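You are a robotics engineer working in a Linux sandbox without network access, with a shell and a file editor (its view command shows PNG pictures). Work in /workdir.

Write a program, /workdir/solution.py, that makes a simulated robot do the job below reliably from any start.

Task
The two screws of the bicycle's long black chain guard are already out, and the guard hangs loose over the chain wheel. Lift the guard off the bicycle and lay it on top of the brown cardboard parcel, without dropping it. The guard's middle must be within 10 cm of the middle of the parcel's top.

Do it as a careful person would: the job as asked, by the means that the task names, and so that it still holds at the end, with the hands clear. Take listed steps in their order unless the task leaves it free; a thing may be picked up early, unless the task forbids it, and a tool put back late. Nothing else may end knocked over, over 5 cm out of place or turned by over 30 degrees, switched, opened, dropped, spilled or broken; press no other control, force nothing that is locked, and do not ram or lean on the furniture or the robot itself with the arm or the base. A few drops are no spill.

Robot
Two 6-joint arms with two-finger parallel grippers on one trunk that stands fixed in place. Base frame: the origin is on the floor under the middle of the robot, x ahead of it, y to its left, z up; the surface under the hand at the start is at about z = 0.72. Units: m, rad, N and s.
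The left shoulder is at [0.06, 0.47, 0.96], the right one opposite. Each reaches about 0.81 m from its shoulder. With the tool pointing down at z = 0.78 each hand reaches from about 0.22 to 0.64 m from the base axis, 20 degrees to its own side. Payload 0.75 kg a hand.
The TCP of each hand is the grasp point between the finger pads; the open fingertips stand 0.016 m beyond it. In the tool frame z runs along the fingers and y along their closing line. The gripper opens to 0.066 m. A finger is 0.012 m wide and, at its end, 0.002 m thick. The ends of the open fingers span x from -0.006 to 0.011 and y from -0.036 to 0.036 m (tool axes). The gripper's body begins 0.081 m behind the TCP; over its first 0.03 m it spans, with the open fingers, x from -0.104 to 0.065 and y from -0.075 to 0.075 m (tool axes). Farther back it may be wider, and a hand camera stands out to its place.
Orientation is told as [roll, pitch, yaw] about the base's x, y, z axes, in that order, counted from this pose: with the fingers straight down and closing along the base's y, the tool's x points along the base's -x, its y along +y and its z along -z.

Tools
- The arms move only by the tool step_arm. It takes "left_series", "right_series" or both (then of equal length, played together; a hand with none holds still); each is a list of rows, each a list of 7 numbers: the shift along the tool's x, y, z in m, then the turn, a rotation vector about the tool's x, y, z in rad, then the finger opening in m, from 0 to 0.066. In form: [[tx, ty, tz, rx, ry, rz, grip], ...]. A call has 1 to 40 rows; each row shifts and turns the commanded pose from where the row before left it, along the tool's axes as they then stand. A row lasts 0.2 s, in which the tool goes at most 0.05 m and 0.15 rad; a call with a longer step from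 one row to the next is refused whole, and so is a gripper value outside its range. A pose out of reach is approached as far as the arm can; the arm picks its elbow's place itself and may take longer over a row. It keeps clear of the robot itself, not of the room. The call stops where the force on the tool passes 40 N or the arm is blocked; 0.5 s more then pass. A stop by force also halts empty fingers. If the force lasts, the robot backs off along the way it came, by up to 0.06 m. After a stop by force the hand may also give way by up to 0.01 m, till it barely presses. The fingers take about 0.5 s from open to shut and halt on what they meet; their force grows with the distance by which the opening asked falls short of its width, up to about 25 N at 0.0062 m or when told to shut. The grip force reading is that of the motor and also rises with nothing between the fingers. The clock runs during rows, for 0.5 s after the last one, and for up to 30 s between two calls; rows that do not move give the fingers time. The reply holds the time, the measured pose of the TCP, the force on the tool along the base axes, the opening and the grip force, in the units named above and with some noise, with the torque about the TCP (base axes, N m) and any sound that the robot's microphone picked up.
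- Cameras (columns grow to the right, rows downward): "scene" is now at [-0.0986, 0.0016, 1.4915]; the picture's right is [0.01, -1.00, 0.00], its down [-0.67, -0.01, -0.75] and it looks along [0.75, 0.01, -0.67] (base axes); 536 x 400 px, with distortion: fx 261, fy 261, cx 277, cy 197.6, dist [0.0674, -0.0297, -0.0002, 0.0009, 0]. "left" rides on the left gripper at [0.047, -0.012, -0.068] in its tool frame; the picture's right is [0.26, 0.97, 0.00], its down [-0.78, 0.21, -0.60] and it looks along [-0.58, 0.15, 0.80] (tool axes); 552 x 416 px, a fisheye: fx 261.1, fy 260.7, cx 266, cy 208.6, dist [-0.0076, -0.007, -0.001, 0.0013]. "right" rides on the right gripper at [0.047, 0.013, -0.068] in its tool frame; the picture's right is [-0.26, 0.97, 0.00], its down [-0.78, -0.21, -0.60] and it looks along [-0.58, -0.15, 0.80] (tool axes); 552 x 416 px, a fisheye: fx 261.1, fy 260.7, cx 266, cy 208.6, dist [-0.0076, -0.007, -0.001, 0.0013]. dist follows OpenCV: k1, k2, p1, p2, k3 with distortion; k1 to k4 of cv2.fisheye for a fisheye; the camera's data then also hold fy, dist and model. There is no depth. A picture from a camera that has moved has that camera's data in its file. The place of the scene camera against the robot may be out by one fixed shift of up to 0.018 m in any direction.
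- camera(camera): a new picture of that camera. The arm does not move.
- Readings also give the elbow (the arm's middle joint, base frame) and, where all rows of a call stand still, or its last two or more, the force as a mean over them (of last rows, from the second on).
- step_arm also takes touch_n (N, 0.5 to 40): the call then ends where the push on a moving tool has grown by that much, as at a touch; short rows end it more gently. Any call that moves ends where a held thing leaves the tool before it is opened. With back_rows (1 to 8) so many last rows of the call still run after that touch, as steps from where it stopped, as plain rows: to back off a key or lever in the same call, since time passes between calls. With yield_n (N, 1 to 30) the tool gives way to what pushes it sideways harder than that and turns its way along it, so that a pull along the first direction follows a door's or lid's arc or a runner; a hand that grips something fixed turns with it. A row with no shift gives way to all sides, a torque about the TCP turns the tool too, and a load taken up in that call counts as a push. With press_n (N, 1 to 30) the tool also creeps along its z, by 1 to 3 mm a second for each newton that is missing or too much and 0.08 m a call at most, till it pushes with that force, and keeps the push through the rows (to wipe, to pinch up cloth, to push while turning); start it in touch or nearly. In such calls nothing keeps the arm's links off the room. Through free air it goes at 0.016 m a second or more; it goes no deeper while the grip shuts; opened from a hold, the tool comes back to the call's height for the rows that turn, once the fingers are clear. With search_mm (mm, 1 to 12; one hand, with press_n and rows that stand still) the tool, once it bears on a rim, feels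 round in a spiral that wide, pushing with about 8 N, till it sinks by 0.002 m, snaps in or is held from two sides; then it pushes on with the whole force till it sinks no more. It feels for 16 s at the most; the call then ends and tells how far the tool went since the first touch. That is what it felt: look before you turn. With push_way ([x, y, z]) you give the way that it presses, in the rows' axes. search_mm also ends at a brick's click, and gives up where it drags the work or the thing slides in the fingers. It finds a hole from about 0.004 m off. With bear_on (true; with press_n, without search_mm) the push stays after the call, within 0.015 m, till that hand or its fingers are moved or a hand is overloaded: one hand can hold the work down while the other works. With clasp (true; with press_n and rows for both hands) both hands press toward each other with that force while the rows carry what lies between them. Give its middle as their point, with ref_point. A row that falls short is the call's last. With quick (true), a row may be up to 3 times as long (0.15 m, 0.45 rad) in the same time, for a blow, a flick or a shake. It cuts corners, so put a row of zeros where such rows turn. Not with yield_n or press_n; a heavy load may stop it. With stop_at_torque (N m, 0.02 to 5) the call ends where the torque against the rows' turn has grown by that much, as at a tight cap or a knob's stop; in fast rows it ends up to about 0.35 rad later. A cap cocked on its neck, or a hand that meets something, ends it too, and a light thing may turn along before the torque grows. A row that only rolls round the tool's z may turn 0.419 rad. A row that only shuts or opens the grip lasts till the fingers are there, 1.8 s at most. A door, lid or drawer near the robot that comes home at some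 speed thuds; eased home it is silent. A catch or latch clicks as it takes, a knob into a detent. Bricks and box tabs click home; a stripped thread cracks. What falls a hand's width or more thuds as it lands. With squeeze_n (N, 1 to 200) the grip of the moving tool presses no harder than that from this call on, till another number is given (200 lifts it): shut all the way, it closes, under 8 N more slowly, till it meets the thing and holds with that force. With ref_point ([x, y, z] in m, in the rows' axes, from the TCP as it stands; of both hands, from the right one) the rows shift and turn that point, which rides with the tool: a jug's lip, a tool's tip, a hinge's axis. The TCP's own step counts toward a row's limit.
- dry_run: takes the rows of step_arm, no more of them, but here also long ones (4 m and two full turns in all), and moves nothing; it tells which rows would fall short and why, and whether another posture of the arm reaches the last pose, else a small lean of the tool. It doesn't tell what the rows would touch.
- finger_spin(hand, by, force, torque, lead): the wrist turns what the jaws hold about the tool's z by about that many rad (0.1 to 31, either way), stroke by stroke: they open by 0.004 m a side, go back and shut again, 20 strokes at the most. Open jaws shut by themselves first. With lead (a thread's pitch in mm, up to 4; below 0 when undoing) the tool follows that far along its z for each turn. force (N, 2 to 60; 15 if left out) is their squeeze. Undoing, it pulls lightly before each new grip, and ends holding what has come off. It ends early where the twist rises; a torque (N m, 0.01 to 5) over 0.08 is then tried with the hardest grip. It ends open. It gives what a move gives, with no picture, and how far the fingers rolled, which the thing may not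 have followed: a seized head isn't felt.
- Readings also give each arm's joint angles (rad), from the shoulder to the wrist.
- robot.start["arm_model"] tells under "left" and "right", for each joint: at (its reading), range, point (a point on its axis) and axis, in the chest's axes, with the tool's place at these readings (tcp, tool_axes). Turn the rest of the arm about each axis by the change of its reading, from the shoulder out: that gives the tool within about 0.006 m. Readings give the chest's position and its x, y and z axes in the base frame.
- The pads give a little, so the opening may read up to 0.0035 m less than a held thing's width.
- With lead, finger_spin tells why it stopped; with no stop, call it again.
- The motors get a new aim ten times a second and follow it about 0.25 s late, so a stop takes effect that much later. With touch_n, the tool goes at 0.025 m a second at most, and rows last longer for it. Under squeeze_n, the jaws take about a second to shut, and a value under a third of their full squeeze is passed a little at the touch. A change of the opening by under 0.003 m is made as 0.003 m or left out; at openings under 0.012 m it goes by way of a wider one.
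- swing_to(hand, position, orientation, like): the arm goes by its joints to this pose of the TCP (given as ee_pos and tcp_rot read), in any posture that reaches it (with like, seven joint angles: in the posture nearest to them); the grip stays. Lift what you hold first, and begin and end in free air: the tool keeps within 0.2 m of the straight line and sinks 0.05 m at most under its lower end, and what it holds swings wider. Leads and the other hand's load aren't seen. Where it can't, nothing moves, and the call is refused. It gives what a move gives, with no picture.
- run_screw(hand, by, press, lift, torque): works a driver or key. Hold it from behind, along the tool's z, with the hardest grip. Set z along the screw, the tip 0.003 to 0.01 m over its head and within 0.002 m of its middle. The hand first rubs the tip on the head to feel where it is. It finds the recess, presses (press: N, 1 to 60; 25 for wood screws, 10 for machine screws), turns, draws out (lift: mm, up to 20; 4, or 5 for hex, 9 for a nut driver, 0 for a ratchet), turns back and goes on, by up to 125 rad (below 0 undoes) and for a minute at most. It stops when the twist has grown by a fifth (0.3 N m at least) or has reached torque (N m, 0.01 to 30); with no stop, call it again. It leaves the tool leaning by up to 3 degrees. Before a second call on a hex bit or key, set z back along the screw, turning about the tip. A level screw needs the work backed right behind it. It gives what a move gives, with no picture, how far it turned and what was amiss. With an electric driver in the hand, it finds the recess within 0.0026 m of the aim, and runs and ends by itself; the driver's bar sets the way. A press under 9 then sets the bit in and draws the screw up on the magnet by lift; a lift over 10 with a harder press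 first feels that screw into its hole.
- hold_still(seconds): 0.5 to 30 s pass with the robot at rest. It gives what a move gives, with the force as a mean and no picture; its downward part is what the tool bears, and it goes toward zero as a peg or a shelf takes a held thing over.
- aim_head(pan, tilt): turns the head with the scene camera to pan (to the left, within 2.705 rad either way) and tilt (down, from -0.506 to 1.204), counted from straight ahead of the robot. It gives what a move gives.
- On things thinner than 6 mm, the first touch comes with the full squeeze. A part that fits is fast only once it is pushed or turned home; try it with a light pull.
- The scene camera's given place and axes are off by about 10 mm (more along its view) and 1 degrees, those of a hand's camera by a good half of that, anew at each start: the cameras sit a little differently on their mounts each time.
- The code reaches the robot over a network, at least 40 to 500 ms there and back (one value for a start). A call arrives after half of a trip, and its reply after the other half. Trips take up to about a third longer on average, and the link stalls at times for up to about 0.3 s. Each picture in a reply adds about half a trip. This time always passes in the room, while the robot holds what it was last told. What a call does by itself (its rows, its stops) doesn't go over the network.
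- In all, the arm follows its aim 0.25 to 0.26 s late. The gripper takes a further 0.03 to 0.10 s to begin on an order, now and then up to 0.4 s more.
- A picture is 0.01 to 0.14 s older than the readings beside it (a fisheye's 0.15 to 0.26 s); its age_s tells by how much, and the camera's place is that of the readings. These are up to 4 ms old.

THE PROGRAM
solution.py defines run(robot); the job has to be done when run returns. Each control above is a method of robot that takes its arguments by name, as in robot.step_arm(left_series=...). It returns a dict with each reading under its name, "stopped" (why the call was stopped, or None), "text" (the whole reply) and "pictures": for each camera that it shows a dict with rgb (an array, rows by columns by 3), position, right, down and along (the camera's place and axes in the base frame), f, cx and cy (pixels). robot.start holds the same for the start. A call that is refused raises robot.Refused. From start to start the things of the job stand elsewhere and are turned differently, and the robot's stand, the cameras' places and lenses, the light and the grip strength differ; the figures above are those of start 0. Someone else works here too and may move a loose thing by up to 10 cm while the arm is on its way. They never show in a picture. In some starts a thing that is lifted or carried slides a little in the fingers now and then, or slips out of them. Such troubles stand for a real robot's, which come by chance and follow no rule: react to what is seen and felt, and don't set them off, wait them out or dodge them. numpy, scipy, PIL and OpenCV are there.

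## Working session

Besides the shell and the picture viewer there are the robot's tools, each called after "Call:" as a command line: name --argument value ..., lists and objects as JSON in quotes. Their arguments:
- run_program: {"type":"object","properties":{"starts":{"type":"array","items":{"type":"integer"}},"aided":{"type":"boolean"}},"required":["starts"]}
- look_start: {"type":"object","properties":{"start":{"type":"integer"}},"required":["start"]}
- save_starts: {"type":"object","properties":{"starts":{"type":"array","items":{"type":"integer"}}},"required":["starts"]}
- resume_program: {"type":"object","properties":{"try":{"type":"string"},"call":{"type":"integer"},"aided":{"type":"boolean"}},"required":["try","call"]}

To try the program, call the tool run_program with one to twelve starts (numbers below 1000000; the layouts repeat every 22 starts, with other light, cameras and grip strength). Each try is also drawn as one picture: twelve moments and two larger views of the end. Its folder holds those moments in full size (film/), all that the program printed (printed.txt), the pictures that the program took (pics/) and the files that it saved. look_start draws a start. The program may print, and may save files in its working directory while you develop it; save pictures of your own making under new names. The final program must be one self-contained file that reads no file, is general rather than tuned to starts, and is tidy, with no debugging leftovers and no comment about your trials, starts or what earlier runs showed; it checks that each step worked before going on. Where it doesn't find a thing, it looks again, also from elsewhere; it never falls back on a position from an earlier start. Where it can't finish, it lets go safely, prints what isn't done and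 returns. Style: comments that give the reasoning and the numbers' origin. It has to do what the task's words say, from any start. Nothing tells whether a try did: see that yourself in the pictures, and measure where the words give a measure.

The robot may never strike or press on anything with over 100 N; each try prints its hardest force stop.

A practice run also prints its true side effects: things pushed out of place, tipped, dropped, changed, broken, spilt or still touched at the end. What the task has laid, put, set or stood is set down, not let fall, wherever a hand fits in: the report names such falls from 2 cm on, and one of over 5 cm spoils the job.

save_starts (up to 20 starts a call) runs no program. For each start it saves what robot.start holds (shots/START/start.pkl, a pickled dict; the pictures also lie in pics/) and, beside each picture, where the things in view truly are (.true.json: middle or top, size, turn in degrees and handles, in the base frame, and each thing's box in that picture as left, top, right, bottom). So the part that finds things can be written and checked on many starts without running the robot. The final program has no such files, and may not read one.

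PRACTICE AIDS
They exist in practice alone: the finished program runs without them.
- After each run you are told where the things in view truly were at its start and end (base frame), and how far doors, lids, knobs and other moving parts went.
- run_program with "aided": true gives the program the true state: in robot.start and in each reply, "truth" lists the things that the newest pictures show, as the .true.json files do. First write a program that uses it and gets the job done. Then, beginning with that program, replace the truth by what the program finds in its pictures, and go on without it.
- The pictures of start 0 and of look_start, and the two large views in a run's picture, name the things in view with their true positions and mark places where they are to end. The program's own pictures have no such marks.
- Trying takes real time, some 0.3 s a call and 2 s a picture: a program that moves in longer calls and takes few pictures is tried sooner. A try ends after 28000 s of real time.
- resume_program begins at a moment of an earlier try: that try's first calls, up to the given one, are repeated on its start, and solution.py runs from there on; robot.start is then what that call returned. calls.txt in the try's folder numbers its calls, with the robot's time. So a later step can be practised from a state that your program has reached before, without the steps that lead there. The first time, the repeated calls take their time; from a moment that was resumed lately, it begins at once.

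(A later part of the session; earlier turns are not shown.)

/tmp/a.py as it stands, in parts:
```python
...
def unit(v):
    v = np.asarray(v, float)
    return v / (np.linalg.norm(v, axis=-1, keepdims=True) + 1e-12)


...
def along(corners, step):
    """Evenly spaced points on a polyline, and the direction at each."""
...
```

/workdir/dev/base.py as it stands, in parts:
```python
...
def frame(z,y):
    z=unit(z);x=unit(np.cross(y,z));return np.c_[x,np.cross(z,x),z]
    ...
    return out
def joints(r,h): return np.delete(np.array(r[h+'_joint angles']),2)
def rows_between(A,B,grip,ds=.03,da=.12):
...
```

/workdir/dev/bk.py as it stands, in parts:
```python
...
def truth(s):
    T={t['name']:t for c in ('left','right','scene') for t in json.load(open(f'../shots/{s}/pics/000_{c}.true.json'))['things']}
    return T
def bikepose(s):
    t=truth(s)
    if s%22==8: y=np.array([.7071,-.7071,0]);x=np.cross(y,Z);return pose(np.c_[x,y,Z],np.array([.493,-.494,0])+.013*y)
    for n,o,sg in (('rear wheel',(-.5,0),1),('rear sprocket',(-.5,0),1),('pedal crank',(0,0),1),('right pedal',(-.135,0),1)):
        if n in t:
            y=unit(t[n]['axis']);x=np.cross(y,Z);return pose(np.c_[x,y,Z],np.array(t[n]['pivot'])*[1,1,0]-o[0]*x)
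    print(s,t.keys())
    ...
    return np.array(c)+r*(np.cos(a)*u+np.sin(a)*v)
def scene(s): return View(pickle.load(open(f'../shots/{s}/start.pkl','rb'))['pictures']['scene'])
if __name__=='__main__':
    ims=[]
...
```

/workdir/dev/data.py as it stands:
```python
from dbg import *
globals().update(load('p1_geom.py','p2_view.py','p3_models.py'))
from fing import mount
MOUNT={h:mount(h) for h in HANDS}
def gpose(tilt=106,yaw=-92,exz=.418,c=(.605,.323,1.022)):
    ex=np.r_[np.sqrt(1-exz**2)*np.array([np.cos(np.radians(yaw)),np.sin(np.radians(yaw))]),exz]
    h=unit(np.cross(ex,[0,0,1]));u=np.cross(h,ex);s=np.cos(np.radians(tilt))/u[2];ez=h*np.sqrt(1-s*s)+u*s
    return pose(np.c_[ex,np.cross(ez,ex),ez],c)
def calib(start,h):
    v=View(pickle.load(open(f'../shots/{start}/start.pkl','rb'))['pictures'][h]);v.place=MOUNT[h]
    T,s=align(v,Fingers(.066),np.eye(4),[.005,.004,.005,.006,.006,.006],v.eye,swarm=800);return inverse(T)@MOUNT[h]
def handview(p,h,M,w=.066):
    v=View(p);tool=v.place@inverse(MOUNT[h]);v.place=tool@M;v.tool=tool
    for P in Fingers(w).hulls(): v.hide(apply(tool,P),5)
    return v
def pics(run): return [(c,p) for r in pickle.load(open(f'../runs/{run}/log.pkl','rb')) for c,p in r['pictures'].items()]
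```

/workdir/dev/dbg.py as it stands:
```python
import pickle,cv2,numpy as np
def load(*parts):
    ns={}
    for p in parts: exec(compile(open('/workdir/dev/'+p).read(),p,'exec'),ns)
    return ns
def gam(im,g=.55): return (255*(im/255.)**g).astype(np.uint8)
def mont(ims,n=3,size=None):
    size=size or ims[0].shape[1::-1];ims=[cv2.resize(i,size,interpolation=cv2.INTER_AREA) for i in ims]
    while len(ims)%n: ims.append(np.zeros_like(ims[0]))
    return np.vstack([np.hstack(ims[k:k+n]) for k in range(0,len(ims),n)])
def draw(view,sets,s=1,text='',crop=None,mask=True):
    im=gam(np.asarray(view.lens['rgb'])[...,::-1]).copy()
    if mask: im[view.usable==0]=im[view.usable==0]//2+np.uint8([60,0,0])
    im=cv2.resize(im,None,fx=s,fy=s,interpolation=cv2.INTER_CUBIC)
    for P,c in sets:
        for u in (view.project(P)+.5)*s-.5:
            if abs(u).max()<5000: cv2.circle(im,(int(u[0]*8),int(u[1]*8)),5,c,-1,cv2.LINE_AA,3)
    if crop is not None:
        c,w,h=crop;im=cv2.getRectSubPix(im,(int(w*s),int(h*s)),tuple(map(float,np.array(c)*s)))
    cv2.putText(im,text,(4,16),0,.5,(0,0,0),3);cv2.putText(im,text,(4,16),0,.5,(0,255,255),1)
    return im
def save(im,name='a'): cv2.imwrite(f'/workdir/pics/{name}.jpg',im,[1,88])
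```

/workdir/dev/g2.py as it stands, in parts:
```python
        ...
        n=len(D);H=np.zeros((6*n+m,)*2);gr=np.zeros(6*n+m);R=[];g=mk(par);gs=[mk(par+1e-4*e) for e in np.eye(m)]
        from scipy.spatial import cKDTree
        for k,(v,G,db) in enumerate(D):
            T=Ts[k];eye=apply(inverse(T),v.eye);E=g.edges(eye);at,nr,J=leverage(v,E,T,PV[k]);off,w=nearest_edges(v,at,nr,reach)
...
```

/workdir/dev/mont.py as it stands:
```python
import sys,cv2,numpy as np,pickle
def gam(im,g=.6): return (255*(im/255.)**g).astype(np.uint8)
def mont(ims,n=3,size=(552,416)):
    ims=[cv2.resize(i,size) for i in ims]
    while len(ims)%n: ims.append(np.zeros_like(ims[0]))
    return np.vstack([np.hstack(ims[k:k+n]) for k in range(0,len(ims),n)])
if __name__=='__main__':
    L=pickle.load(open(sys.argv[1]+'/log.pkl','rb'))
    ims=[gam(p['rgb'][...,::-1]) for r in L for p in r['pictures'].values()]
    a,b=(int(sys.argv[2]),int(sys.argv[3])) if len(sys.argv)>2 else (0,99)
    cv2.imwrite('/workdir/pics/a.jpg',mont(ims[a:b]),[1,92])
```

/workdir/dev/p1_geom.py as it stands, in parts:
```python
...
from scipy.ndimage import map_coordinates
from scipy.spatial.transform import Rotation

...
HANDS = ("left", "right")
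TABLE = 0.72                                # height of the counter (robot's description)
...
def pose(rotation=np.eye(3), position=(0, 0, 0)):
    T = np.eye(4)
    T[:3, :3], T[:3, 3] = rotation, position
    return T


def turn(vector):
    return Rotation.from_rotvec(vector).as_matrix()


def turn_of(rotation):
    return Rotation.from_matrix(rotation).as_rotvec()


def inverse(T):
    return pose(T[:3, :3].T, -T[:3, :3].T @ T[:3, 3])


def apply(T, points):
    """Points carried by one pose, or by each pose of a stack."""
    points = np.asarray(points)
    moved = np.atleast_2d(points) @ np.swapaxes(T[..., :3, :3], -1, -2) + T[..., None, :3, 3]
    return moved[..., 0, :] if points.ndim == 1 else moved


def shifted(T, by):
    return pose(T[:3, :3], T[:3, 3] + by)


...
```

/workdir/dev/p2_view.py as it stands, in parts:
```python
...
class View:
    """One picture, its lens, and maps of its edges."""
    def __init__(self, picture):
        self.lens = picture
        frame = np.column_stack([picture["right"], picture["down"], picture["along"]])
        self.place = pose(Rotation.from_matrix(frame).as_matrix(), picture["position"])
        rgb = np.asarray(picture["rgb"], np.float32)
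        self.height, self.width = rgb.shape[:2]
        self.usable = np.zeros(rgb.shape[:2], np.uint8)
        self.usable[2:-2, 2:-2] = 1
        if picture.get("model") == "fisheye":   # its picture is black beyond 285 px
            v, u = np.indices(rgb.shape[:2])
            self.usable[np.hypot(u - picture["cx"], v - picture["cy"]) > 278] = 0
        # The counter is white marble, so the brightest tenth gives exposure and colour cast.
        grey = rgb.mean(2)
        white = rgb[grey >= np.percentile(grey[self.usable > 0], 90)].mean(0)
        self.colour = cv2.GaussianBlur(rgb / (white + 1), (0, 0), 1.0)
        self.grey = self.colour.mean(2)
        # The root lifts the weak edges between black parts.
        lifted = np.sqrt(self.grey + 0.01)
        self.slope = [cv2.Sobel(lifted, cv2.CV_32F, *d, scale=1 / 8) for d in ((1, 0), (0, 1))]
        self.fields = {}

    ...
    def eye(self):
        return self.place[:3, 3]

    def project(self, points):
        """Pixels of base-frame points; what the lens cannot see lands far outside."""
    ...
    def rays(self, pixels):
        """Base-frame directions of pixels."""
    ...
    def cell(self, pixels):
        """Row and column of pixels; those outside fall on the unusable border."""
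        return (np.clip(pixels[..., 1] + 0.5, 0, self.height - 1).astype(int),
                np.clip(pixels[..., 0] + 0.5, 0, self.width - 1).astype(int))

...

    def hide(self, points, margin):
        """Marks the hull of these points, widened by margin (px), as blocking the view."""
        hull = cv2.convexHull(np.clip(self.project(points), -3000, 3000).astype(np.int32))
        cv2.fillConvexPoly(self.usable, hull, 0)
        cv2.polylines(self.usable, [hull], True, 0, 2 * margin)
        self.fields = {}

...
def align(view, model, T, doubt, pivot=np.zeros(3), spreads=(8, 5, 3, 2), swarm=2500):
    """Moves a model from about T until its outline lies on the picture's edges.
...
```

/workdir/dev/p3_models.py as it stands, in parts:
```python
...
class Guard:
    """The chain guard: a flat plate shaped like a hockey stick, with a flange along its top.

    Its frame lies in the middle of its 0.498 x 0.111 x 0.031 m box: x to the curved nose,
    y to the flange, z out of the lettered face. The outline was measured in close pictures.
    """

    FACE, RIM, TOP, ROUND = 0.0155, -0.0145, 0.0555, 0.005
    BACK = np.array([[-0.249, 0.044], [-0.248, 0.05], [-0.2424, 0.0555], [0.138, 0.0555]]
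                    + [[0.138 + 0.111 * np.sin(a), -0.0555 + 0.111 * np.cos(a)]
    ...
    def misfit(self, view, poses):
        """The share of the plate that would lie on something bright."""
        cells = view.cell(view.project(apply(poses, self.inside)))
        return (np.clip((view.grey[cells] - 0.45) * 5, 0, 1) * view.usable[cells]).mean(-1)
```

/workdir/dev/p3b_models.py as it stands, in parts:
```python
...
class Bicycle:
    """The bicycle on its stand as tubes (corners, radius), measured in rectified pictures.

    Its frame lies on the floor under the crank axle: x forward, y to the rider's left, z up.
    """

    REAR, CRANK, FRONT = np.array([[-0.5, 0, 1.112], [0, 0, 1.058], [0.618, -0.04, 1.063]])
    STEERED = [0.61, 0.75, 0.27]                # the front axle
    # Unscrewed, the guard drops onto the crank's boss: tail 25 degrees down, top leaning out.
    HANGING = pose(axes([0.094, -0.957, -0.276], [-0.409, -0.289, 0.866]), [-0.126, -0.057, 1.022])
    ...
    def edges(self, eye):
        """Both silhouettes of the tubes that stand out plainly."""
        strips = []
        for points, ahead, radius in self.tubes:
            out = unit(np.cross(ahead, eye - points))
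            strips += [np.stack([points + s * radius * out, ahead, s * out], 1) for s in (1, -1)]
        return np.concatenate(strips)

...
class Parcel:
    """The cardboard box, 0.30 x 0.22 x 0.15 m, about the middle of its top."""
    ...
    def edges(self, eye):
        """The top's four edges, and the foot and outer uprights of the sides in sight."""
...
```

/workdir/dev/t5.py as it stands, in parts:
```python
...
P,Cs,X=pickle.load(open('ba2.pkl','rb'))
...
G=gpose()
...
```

View /workdir/pics/a.jpg

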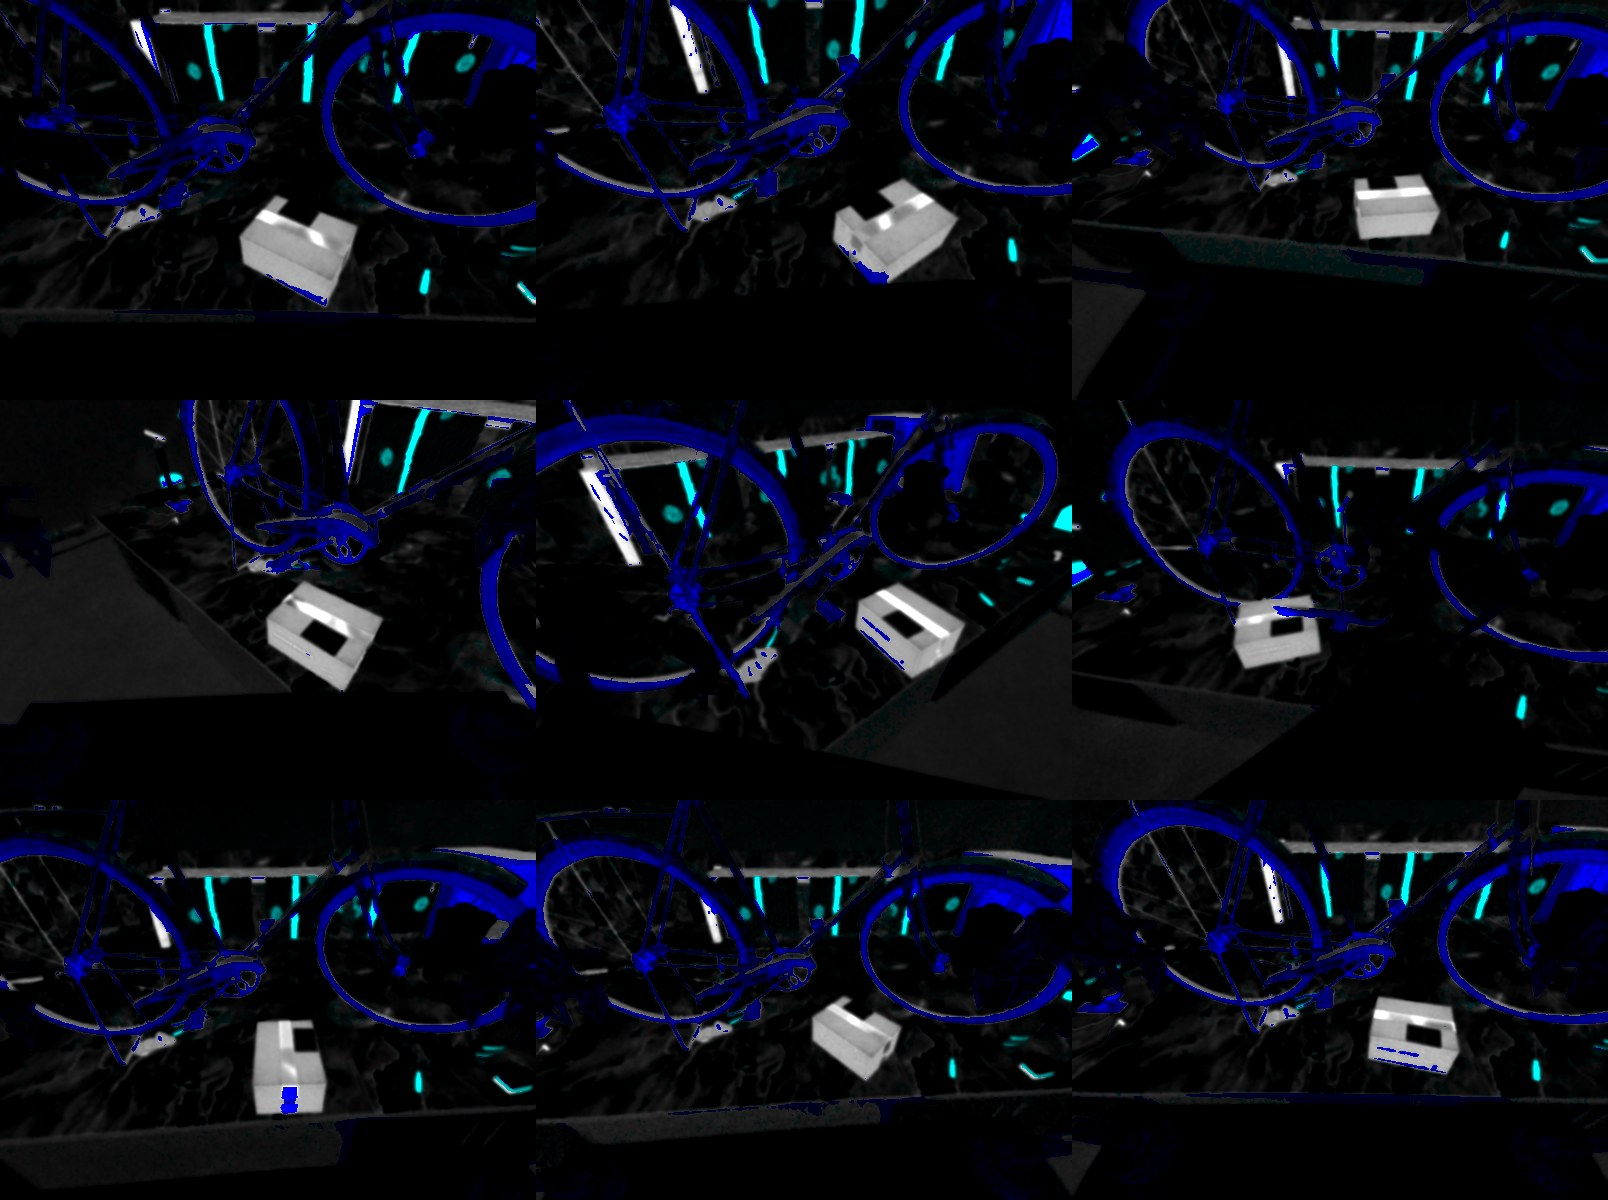

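```bash
cd /workdir/dev; cat > p4_arm.py <<'EOF'


# ---------------------------------------------------------------- arms

def about(axis, angles):
    return turn(np.multiply.outer(angles, axis))


class Arm:
    """Kinematics and bulk of one arm. Lengths and limits are those of robot.start["arm_model"]."""

    UPPER, FORE, HAND = np.array([0.0596, 0, 0.3]), 0.3, 0.2
    # The wrist bends one way only: at a straight wrist the robot cannot follow tool rows.
    LOW = np.array([-2.6, -1.7, 0.2, -2.95, 0.2, -2.95])
    HIGH = np.array([2.6, 1.18, 3.0, 2.95, 2.12, 2.95])
    # Rail, motor, wrist and the two cameras: (x, y, z, radius) in the tool frame.
    BODY = np.array([[0, y, -0.09, 0.023] for y in (-0.056, -0.028, 0, 0.028, 0.056)]
                    + [[0, 0, -0.12, 0.04], [0, 0, -0.16, 0.04], [0, 0, -0.2, 0.045],
                       [-0.05, 0, -0.105, 0.028], [-0.085, 0, -0.12, 0.034], [0.05, 0, -0.077, 0.022]])
    FINGER = np.array([[0.004, 0.002, 0.012, 0.005], [0.002, 0.006, -0.001, 0.008],
                       [0, 0.01, -0.016, 0.012], [0, 0.015, -0.036, 0.017], [0, 0.017, -0.06, 0.02]])

    def __init__(self, side):
        self.sign = -1 if side == "left" else 1
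        self.shoulder = np.array([0.06, -0.47 * self.sign, 0.96])

    def links(self, q):
        """Tool pose and elbow at one set of joint angles, or at a stack."""
        q = np.moveaxis(np.asarray(q), -1, 0)
        R = about(self.sign * Z, q[0]) @ about(Y, q[1])
        elbow = self.shoulder + R @ self.UPPER
        R = R @ about(Y, q[2])
        wrist = elbow + self.FORE * R[..., 2]
        T = np.zeros(R.shape[:-2] + (4, 4))
        T[..., :3, :3] = R @ about(self.sign * Z, q[3]) @ about(Y, q[4]) @ about(self.sign * Z, q[5])
        T[..., :3, 3], T[..., 3, 3] = wrist + self.HAND * T[..., :3, 2], 1
        return T, elbow

    def solve(self, T):
        """Joint angles for one tool pose or a stack; NaN where it is out of reach."""
        upper, lean = np.linalg.norm(self.UPPER), np.arctan2(self.UPPER[0], self.UPPER[2])
        x, y, z = np.moveaxis(T[..., :3, 3] - self.HAND * T[..., :3, 2] - self.shoulder, -1, 0)
        fold = (x * x + y * y + z * z - upper ** 2 - self.FORE ** 2) / (2 * upper * self.FORE)
        bend, waist = np.arccos(np.clip(fold, -1, 1)), np.arctan2(y, x)
        rise = (np.arctan2(np.hypot(x, y), z)
                - np.arctan2(self.FORE * np.sin(bend), upper + self.FORE * np.cos(bend)))
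        W = np.swapaxes(about(Z, waist) @ about(Y, rise + bend), -1, -2) @ T[..., :3, :3]
        q = np.stack([self.sign * waist, rise - lean, bend + lean,
                      self.sign * np.arctan2(W[..., 1, 2], W[..., 0, 2]),
                      np.arccos(np.clip(W[..., 2, 2], -1, 1)),
                      self.sign * np.arctan2(W[..., 2, 1], -W[..., 2, 0])], -1)
        # An elbow bent by 0.3 rad keeps 7 mm of reach in hand for corrections.
        fine = (bend > 0.3) & (q > self.LOW).all(-1) & (q < self.HIGH).all(-1)
        return np.where(fine[..., None], q, np.nan)

    def gripper(self, opening):
        """Balls (x, y, z, radius) that cover the hand, in the tool frame."""
        finger = self.FINGER + [0, opening / 2, 0, 0]
        return np.vstack([finger, finger * [1, -1, 1, 1], self.BODY])

    def balls(self, q, load):
        """Centres and radii of the balls of `load` (tool frame) and of the two long links."""
        T, elbow = self.links(q)
        wrist = T[..., :3, 3] - self.HAND * T[..., :3, 2]
        share = np.linspace(0, 1, 8)[1:, None]
        fore = wrist[..., None, :] + share * (elbow - wrist)[..., None, :]
        upper = elbow[..., None, :] + share[:5] * (self.shoulder - elbow)[..., None, :]
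        return (np.concatenate([apply(T, load[:, :3]), fore, upper], -2),
                np.r_[load[:, 3], np.full(12, 0.042)])


def box_gap(points, T, half):
    """Signed distance of points from a box about the pose T."""
    out = np.abs((points - T[:3, 3]) @ T[:3, :3]) - half
    return np.linalg.norm(np.maximum(out, 0), axis=-1) + np.minimum(out.max(-1), 0)


class Room:
    """What an arm has to keep clear of: balls, boxes and the counter."""

    # The robot's own shoulder plate, and its neck with the head.
    TRUNK = [(pose(position=[-0.02, 0, 0.8]), np.array([0.19, 0.58, 0.11])),
             (pose(position=[-0.14, 0, 1.25]), np.array([0.08, 0.08, 0.33]))]

    def __init__(self, balls, boxes=()):
        self.radii, self.tree = balls[:, 3], cKDTree(balls[:, :3])
        self.boxes = self.TRUNK + list(boxes)

    def gap(self, points):
        far, index = self.tree.query(points, distance_upper_bound=0.2)
        gap = np.minimum(far - np.append(self.radii, 0)[index], points[..., 2] - TABLE)
        return np.minimum.reduce([gap] + [box_gap(points, *box) for box in self.boxes])

    def clearance(self, arm, q, load):
        """The least gap of the arm and its load to the room, per set of joint angles."""
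        centres, radii = arm.balls(q, load)
        gap = (self.gap(centres) - radii).min(-1)
        # What the hand holds must also keep off the arm's own links.
        held, links = centres[..., :-12, None, :], centres[..., None, -10:, :]
        own = np.linalg.norm(held - links, axis=-1).min(-1) - radii[:-12] - 0.02
        return np.minimum(gap, own.min(-1))


def between(a, b, step=0.03):
    """Joint angles from a to b, both included, at most `step` rad apart."""
    return np.linspace(a, b, int(np.abs(b - a).max() / step) + 2)


def find_way(arm, room, load, start, goal, margin=0.035):
    """Corners of a joint path that keeps `margin` from the room, or None (RRT-connect).

    The margin covers the cameras' and the arm's errors, some 15 mm each. Near an end that is
    itself closer than that, the path only has to draw away from things as it leaves the end.
    """
    ends = np.array([start, goal])
    tools, tight = arm.links(ends)[0][:, :3, 3], room.clearance(arm, ends, load)

    def free(q):
        away = np.linalg.norm(arm.links(q)[0][:, None, :3, 3] - tools, axis=-1)
        needed = np.minimum(margin, (tight - 0.003 + 0.2 * away).min(1))
        return room.clearance(arm, q, load) >= needed

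    def grow(tree, aim):
        near = min(tree, key=lambda path: np.abs(path[-1] - aim) @ [3, 3, 2, 1, 1, 0.7])
        line = between(near[-1], aim)
        reached = np.append(free(line), False).argmin()
        if reached < 2:
            return None
        tree.append(near + [line[reached - 1 if reached == len(line) else reached // 2]])
        return tree[-1]

    if free(between(start, goal)).all():
        return [start, goal]
    chance, trees, found = np.random.default_rng(0), ([[start]], [[goal]]), []
    for attempt in range(600):
        side = attempt % 2
        aim = start + chance.random() * (goal - start) + chance.normal(size=6) * chance.uniform(0.1, 0.9)
        one = grow(trees[side], np.clip(aim, arm.LOW, arm.HIGH))
        other = one and grow(trees[1 - side], one[-1])
        if other and np.allclose(one[-1], other[-1]):
            path = (one + other[-2::-1])[::1 - 2 * side]
            found.append(np.vstack([between(a, b, 0.2)[:-1] for a, b in zip(path, path[1:])] + [goal]))
            if len(found) == 4:
                break
    if not found:
        return None
    rest = min(found, key=lambda path: np.abs(np.diff(path, axis=0)).sum())
    way = [start]
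    while len(rest) > 1:                        # cut every corner that can be cut
        last = next(i for i in range(len(rest) - 1, 0, -1) if i == 1 or free(between(rest[0], rest[i])).all())
        way.append(rest[last])
        rest = rest[last:]
    return way
EOF
cat > p5_find.py <<'EOF'


# ---------------------------------------------------------------- finding things

def standing(xs, ys, yaws, T=np.eye(4)):
    """All poses that T takes when it is turned about the vertical and shifted over a grid."""
    x, y, yaw = (grid.ravel() for grid in np.meshgrid(xs, ys, yaws))
    poses = np.tile(np.eye(4), (len(x), 1, 1))
    poses[:, :3, :3], poses[:, 0, 3], poses[:, 1, 3] = about(Z, yaw), x, y
    return poses @ T


def upright(T, height):
    """T set level at this height."""
    return pose(turn(np.arctan2(T[1, 0], T[0, 0]) * Z), [*T[:2, 3], height])


def leaders(poses, merits, count, apart):
    """The best poses, leaving out those within `apart` (m) of a better one."""
    marks, merits, best = apply(poses, np.array([[-0.2, 0, 0], [0.2, 0, 0]])), merits.copy(), []
    for _ in range(count):
        i = merits.argmax()
        best.append(poses[i])
        merits[np.linalg.norm(marks - marks[i], axis=-1).max(1) < apart] = -np.inf
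    return best


def sampled(view, chart, poses, points):
    """Mean of a chart over a model's points, for each of many poses."""
    return np.concatenate([chart[view.cell(view.project(apply(part, points)))].mean(1)
                           for part in np.array_split(poses, len(poses) // 4000 + 1)])


def dark_streaks(view, width):
    """1 where the picture is much darker than its surroundings within `width` px."""
    disc = cv2.getStructuringElement(cv2.MORPH_ELLIPSE, (width, width))
    around = cv2.morphologyEx(view.grey, cv2.MORPH_CLOSE, disc)
    return np.clip(3 * (1 - view.grey / (around + 0.05)) - 0.9, 0, 1) * (view.grey < 0.45)


def find_bicycle(view):
    """The bicycle's pose, from its dark tubes and tyres; None if nothing fits."""
    streaks = dark_streaks(view, 27)
    chart = np.where(view.usable, cv2.GaussianBlur(streaks, (0, 0), 5), 0.15)
    poses = standing(np.arange(0.3, 1.1, 0.04), np.arange(-0.9, 0.9, 0.03), np.radians(np.arange(-170, -9, 4)))
    fits = [align(view, BICYCLE, T, [0.03, 0.03, 0.012, 0.015, 0.015, 0.05], Bicycle.CRANK, swarm=1200)
            for T in leaders(poses, sampled(view, chart, poses, BICYCLE.spine), 3, 0.08)]
    T, support = max(fits, key=lambda fit: fit[1])
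    if support < 0.35:
        return None
    # It stands level; a tilt in the fit is the camera's, so only the crank's place is kept.
    crank = apply(T, Bicycle.CRANK)
    return shifted(upright(pose(T[:3, :3], crank), 0), 0)


def find_parcel(view):
    """The pose of the parcel's top: the box that covers most cardboard and least counter."""
    count, _, boxes, middles = cv2.connectedComponentsWithStats((view.cardboard > 0.5).astype(np.uint8))
    worth = (view.cardboard - (1 - view.cardboard) * np.clip((view.grey - 0.4) * 5, 0, 1)) * view.usable
    worth = np.ascontiguousarray(worth[::2, ::2], np.float32)

    def cover(corners):
        mask = np.zeros(worth.shape, np.uint8)
        cv2.fillConvexPoly(mask, cv2.convexHull(np.int32(np.clip(corners, -999, 999) * 4)), 1, shift=3)
        return cv2.mean(worth, mask)[0] * cv2.countNonZero(mask)

    best, most = None, 0
    for blob in 1 + np.argsort(-boxes[1:, 4])[:2]:
        ray = view.rays(middles[blob])[0]
        if ray[2] > -0.2:
            continue
        x, y, _ = view.eye + ray * (TABLE + 0.7 * Parcel.HEIGHT - view.eye[2]) / ray[2]
        near = np.arange(-0.1, 0.101, 0.02)
        poses = standing(x + near, y + near, np.radians(np.arange(0, 180, 12)),
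                         pose(position=(TABLE + Parcel.HEIGHT) * Z))
        merits = [cover(corners) for corners in view.project(apply(poses, PARCEL.corners))]
        if max(merits) > most:
            best, most = poses[np.argmax(merits)], max(merits)
    if best is None:
        return None
    T, support = align(view, PARCEL, best, [0.015, 0.015, 0.005, 0.015, 0.015, 0.1], swarm=1000)
    return upright(T, TABLE + Parcel.HEIGHT) if support > 0.45 else None
EOF
python3 - <<'EOF'
s=open('p1_geom.py').read()
s=s.replace("from scipy.spatial.transform","from scipy.spatial import cKDTree\nfrom scipy.spatial.transform")
s=s.replace("    return Rotation.from_rotvec(vector).as_matrix()","    vector = np.asarray(vector, float)\n    return Rotation.from_rotvec(vector.reshape(-1, 3)).as_matrix().reshape(vector.shape + (3,))")
open('p1_geom.py','w').write(s)
s=open('p2_view.py').read()
s=s.replace("""        # The root lifts""","""        # Cardboard: red exceeds blue by 0.11 to 0.17 of the sum, and green lies half way.
        red, green, blue = np.moveaxis(self.colour, -1, 0)
        warmth = (red - blue) / (3 * self.grey + 0.05)
        self.cardboard = (np.clip((warmth - 0.05) / 0.04, 0, 1) * (self.grey > 0.24)
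                          * (np.abs(green - 0.55 * red - 0.45 * blue) < 0.27 * (red - blue)))
        # The root lifts""")
s=s.replace("""    def hide(self""","""    def bright(self, points):
        \"\"\"The share of points that lie on something too bright to be black paint.\"\"\"
        cells = self.cell(self.project(points))
        return (np.clip((self.grey[cells] - 0.45) * 5, 0, 1) * self.usable[cells]).mean(-1)

    def hide_balls(self, centres, radii):
        for centre, radius, at in zip(centres, radii, self.project(centres)):
            far = np.linalg.norm(centre - self.eye)
            if np.abs(at).max() < 2000:
                cv2.circle(self.usable, tuple(map(int, at)), int(self.lens["f"] * radius / far), 0, -1)
        self.fields = {}

    def hide(self""")
open('p2_view.py','w').write(s)
s=open('p3_models.py').read()
s=s.replace('''        """The share of the plate that would lie on something bright."""
        cells = view.cell(view.project(apply(poses, self.inside)))
        return (np.clip((view.grey[cells] - 0.45) * 5, 0, 1) * view.usable[cells]).mean(-1)
''','''        return view.bright(apply(poses, self.inside))
''')
open('p3_models.py','w').write(s)
open('p3b_models.py','a').write("\n\nGUARD, BICYCLE, PARCEL = Guard(), Bicycle(), Parcel()\n")
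s=open('data.py').read()
s=s.replace("'p3_models.py'","'p3_models.py','p3b_models.py','p4_arm.py','p5_find.py'")
open('data.py','w').write(s)
EOF
cat > tf.py <<'EOF'
from bk import *
import time
def sview(s):
    st=pickle.load(open(f'../shots/{s}/start.pkl','rb'));v=View(st['pictures']['scene'])
    for h in HANDS:
        a=Arm(h);c,r=a.balls(np.delete(st[h+'_joint angles'],2),a.gripper(.066));v.hide_balls(c,r+.015)
    v.hide(np.array([[x,y,.9] for x in (.02,.17) for y in np.linspace(-.58,.58,9)]),3)
    return v
if __name__=='__main__':
  ims=[]
  for s in map(int,sys.argv[1:]):
    v=sview(s);t0=time.time();B=find_bicycle(v);t1=time.time();P=find_parcel(v);t2=time.time()
    Bt=bikepose(s);t=truth(s)['parcel']
    if B is None or P is None: print(s,'none',B is None,P is None);continue
    D=inverse(Bt)@B;G,sg=align(v,GUARD,B@Bicycle.HANGING,[.012,.012,.012,.04,.03,.03],swarm=1000)
    print(s,'bike',np.round(D[:2,3]*1000),np.round(np.degrees(turn_of(D[:3,:3])[2]),1),'parcel',np.round(1000*(P[:2,3]-t['centre'][:2])),round((np.degrees(np.arctan2(P[1,0],P[0,0]))-t['yaw']+90)%180-90),'guard',round(sg,2),np.round(1000*(G[:3,3]-truth(s)['chain guard']['centre'])),'t',round(t1-t0,1),round(t2-t1,1))
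    ims.append(draw(v,[(BICYCLE.balls(B)[::2,:3],(0,255,0)),(apply(P,PARCEL.edges(apply(inverse(P),v.eye))[::2,0]),(255,0,0)),(apply(G,GUARD.edges(apply(inverse(G),v.eye))[::3,0]),(0,0,255))],text=str(s)))
  save(mont(ims[:9],3))
EOF
python3 tf.py 0 1 3 5 7 8 13 17 19 2 4 6 9 10 11 12 14 15 16 18 20 21 27 29 30
```

```text
0 bike [ -4. -18.] 0.1 parcel [-1. -2.] 0 guard 0.74 [-2. -0.  8.] t 1.5 0.2
1 bike [8. 6.] -0.3 parcel [ 2. -7.] -1 guard 0.74 [16. -6. 12.] t 1.4 0.3
3 bike [-11.  18.] 0.0 parcel [35.  4.] 1 guard 0.79 [32.  6. 15.] t 1.4 0.2
5 bike [-29.   4.] 2.5 parcel [17. 19.] 0 guard 0.78 [22. 23.  3.] t 1.4 0.2
7 bike [-8. -7.] 0.8 parcel [15. -8.] 1 guard 0.8 [-0. -1. 10.] t 1.3 0.3
8 bike [ -5. -15.] -0.6 parcel [6. 1.] 0 guard 0.22 [109.  45. 145.] t 1.4 0.2
13 bike [-20. -34.] 0.9 parcel [-28.  10.] 1 guard 0.74 [-31.  13. -10.] t 1.3 0.2
17 bike [-0.  5.] -0.8 parcel [15. -7.] 0 guard 0.73 [16. -5.  1.] t 1.3 0.2
19 bike [-17.  -2.] -0.5 parcel [ 8. 11.] 0 guard 0.76 [ 8. 11.  2.] t 1.3 0.2
2 bike [-17.   5.] -0.3 parcel [ 2. 15.] -1 guard 0.75 [ 9. 15. -7.] t 1.3 0.3
4 bike [-13.  -2.] 0.1 parcel [ 7. 10.] 0 guard 0.7 [ 6.  9. -2.] t 1.3 0.2
6 bike [-30.  -2.] 0.3 parcel [ 3. 25.] 0 guard 0.76 [ 4. 26. -6.] t 1.4 0.3
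9 bike [-10.  -4.] 0.4 parcel [11. -0.] 1 guard 0.77 [6. 6. 7.] t 1.3 0.2
10 bike [-16.  -2.] 0.3 parcel [ 5. 14.] 1 guard 0.76 [ 5. 14. -5.] t 1.3 0.2
11 bike [  4. -10.] 0.5 parcel [  1. -14.] 0 guard 0.75 [ -2. -10.   1.] t 1.2 0.2
12 bike [ 0. -7.] 1.0 parcel [-10. -11.] 1 guard 0.81 [-5. -5.  7.] t 1.3 0.2
14 bike [-22.  17.] 0.6 parcel [11. 15.] 0 guard 0.78 [19. 18. -2.] t 1.2 0.2
15 bike [ 4. -3.] 0.2 parcel [ 8. -9.] 0 guard 0.74 [ 8. -9. -6.] t 1.4 0.2
16 bike [ -1. -20.] -0.4 parcel [-23.  -4.] -1 guard 0.72 [-18.  -3. -10.] t 1.3 0.2
18 bike [ -9. -38.] 0.2 parcel [-28.  -1.] 0 guard 0.74 [-27.   2.   3.] t 1.3 0.2
20 bike [ -6. -13.] 1.3 parcel [-0. -6.] 1 guard 0.76 [-10.   2.  -2.] t 1.2 0.2
21 bike [-11.  29.] -1.6 parcel [-1.  3.] 1 guard 0.7 [22.  7.  1.] t 1.3 0.3
27 bike [23.  0.] -0.2 parcel [-13. -16.] -1 guard 0.74 [ -9. -18.  -1.] t 1.3 0.2
29 bike [  9. -12.] 0.3 parcel [ 11. -16.] 1 guard 0.81 [  5. -18.   1.] t 1.3 0.3
30 bike [ -5. -13.] 0.5 parcel [-8. -0.] 1 guard 0.25 [103.  46. 137.] t 1.2 0.2
```

View /workdir/pics/a.jpg

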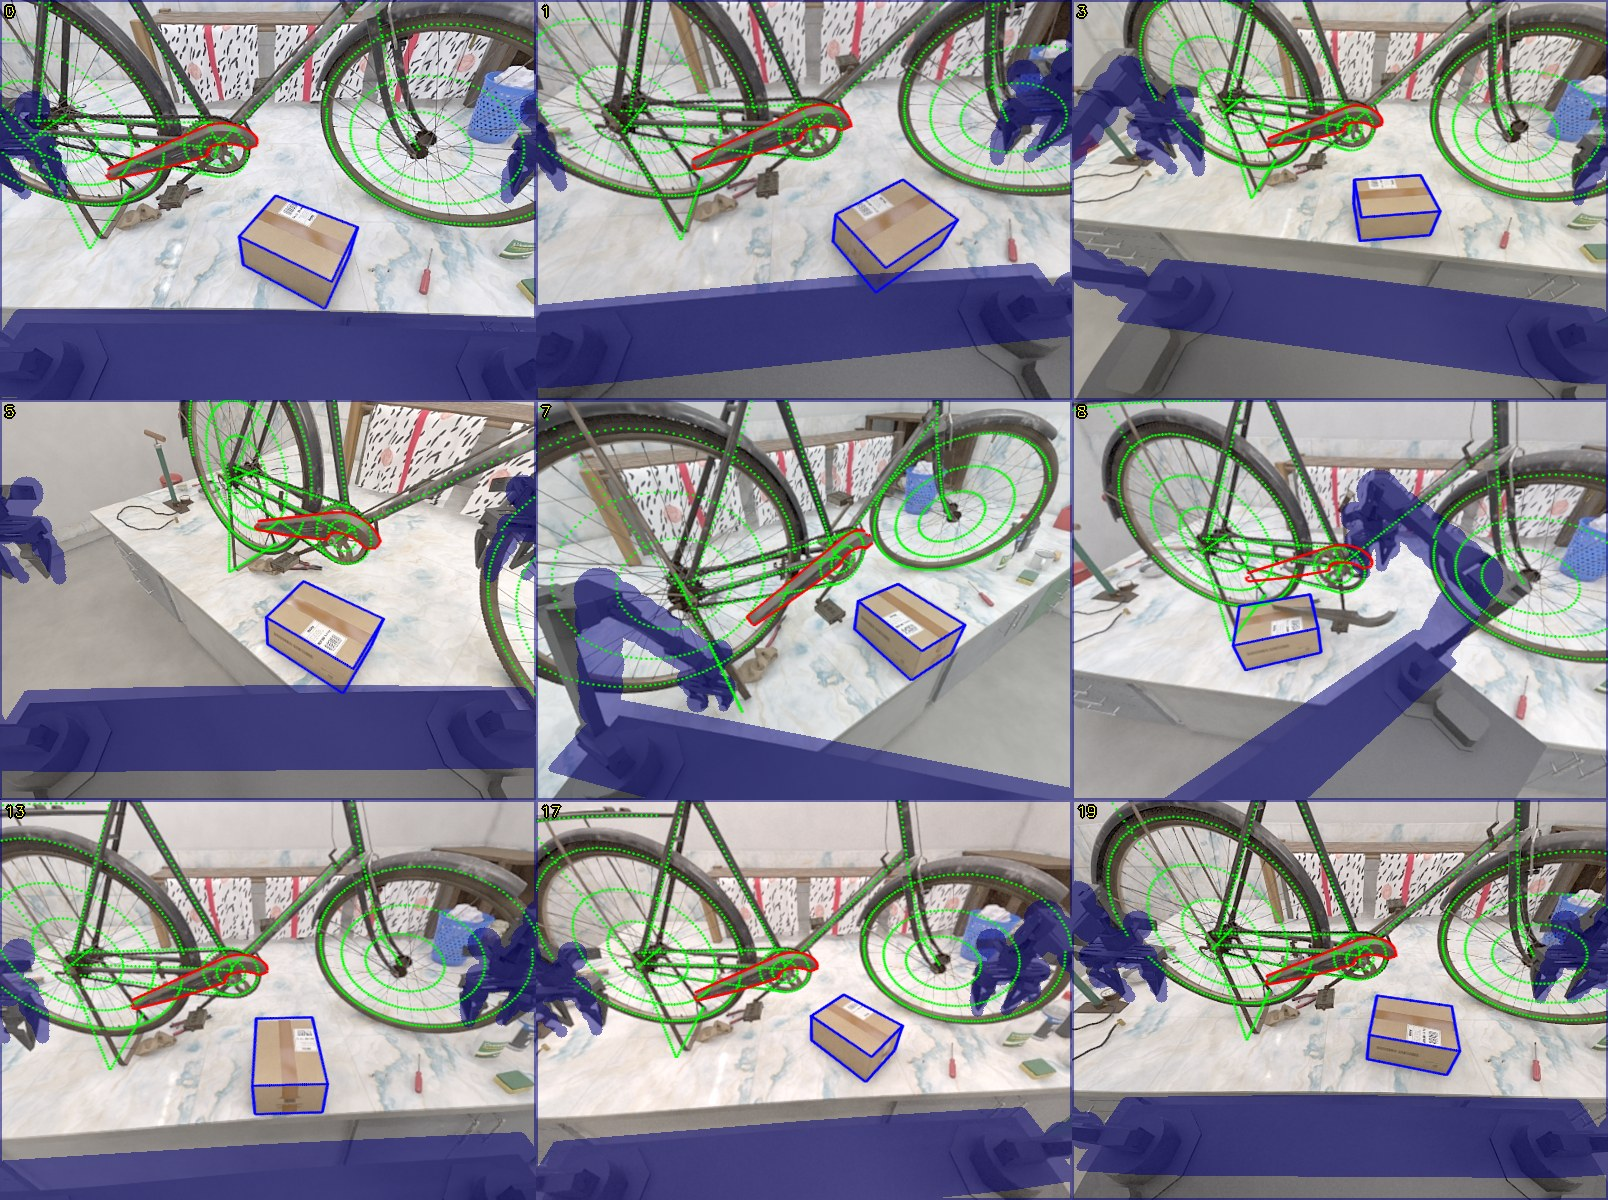

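```bash
cd /workdir/dev; cat > vb.py <<'EOF'
from data import *
import sys
run=sys.argv[1];fits=pickle.load(open(f'../runs/{run}/fits.pkl','rb'));g=Guard()
P=[(c,p) for c,p in pics(run) if c!='scene'];ims=[]
for (c,p),(M,w,N) in list(zip(P,fits))[:4:3]:
    v=handview(p,c,M,w);B=N@inverse(Bicycle.HANGING)
    sets=[]
    for (corners,r),col in zip(Bicycle.OTHER[10:14],[(0,255,0),(0,0,255),(0,0,255),(255,0,0)]):
        pts,ah=along(corners,.004);pts=apply(B,pts);out=unit(np.cross(ah@B[:3,:3].T,v.eye-pts));sets+=[(pts+r*out,col),(pts-r*out,col)]
    ims.append(draw(v,sets,mask=False,s=1.5))
# other close views
for i,(c,p) in enumerate(pics('005_start0')):
    pass
save(mont(ims,2))
EOF
python3 vb.py 011_start0; python3 mont.py ../runs/005_start0 0 12 2>/dev/null; python3 vb.py 011_start0; cp ../pics/a.jpg ../pics/b.jpg; cd ..; python3 dev/mont.py runs/005_start0 1 10
```

```text
(no output)
```

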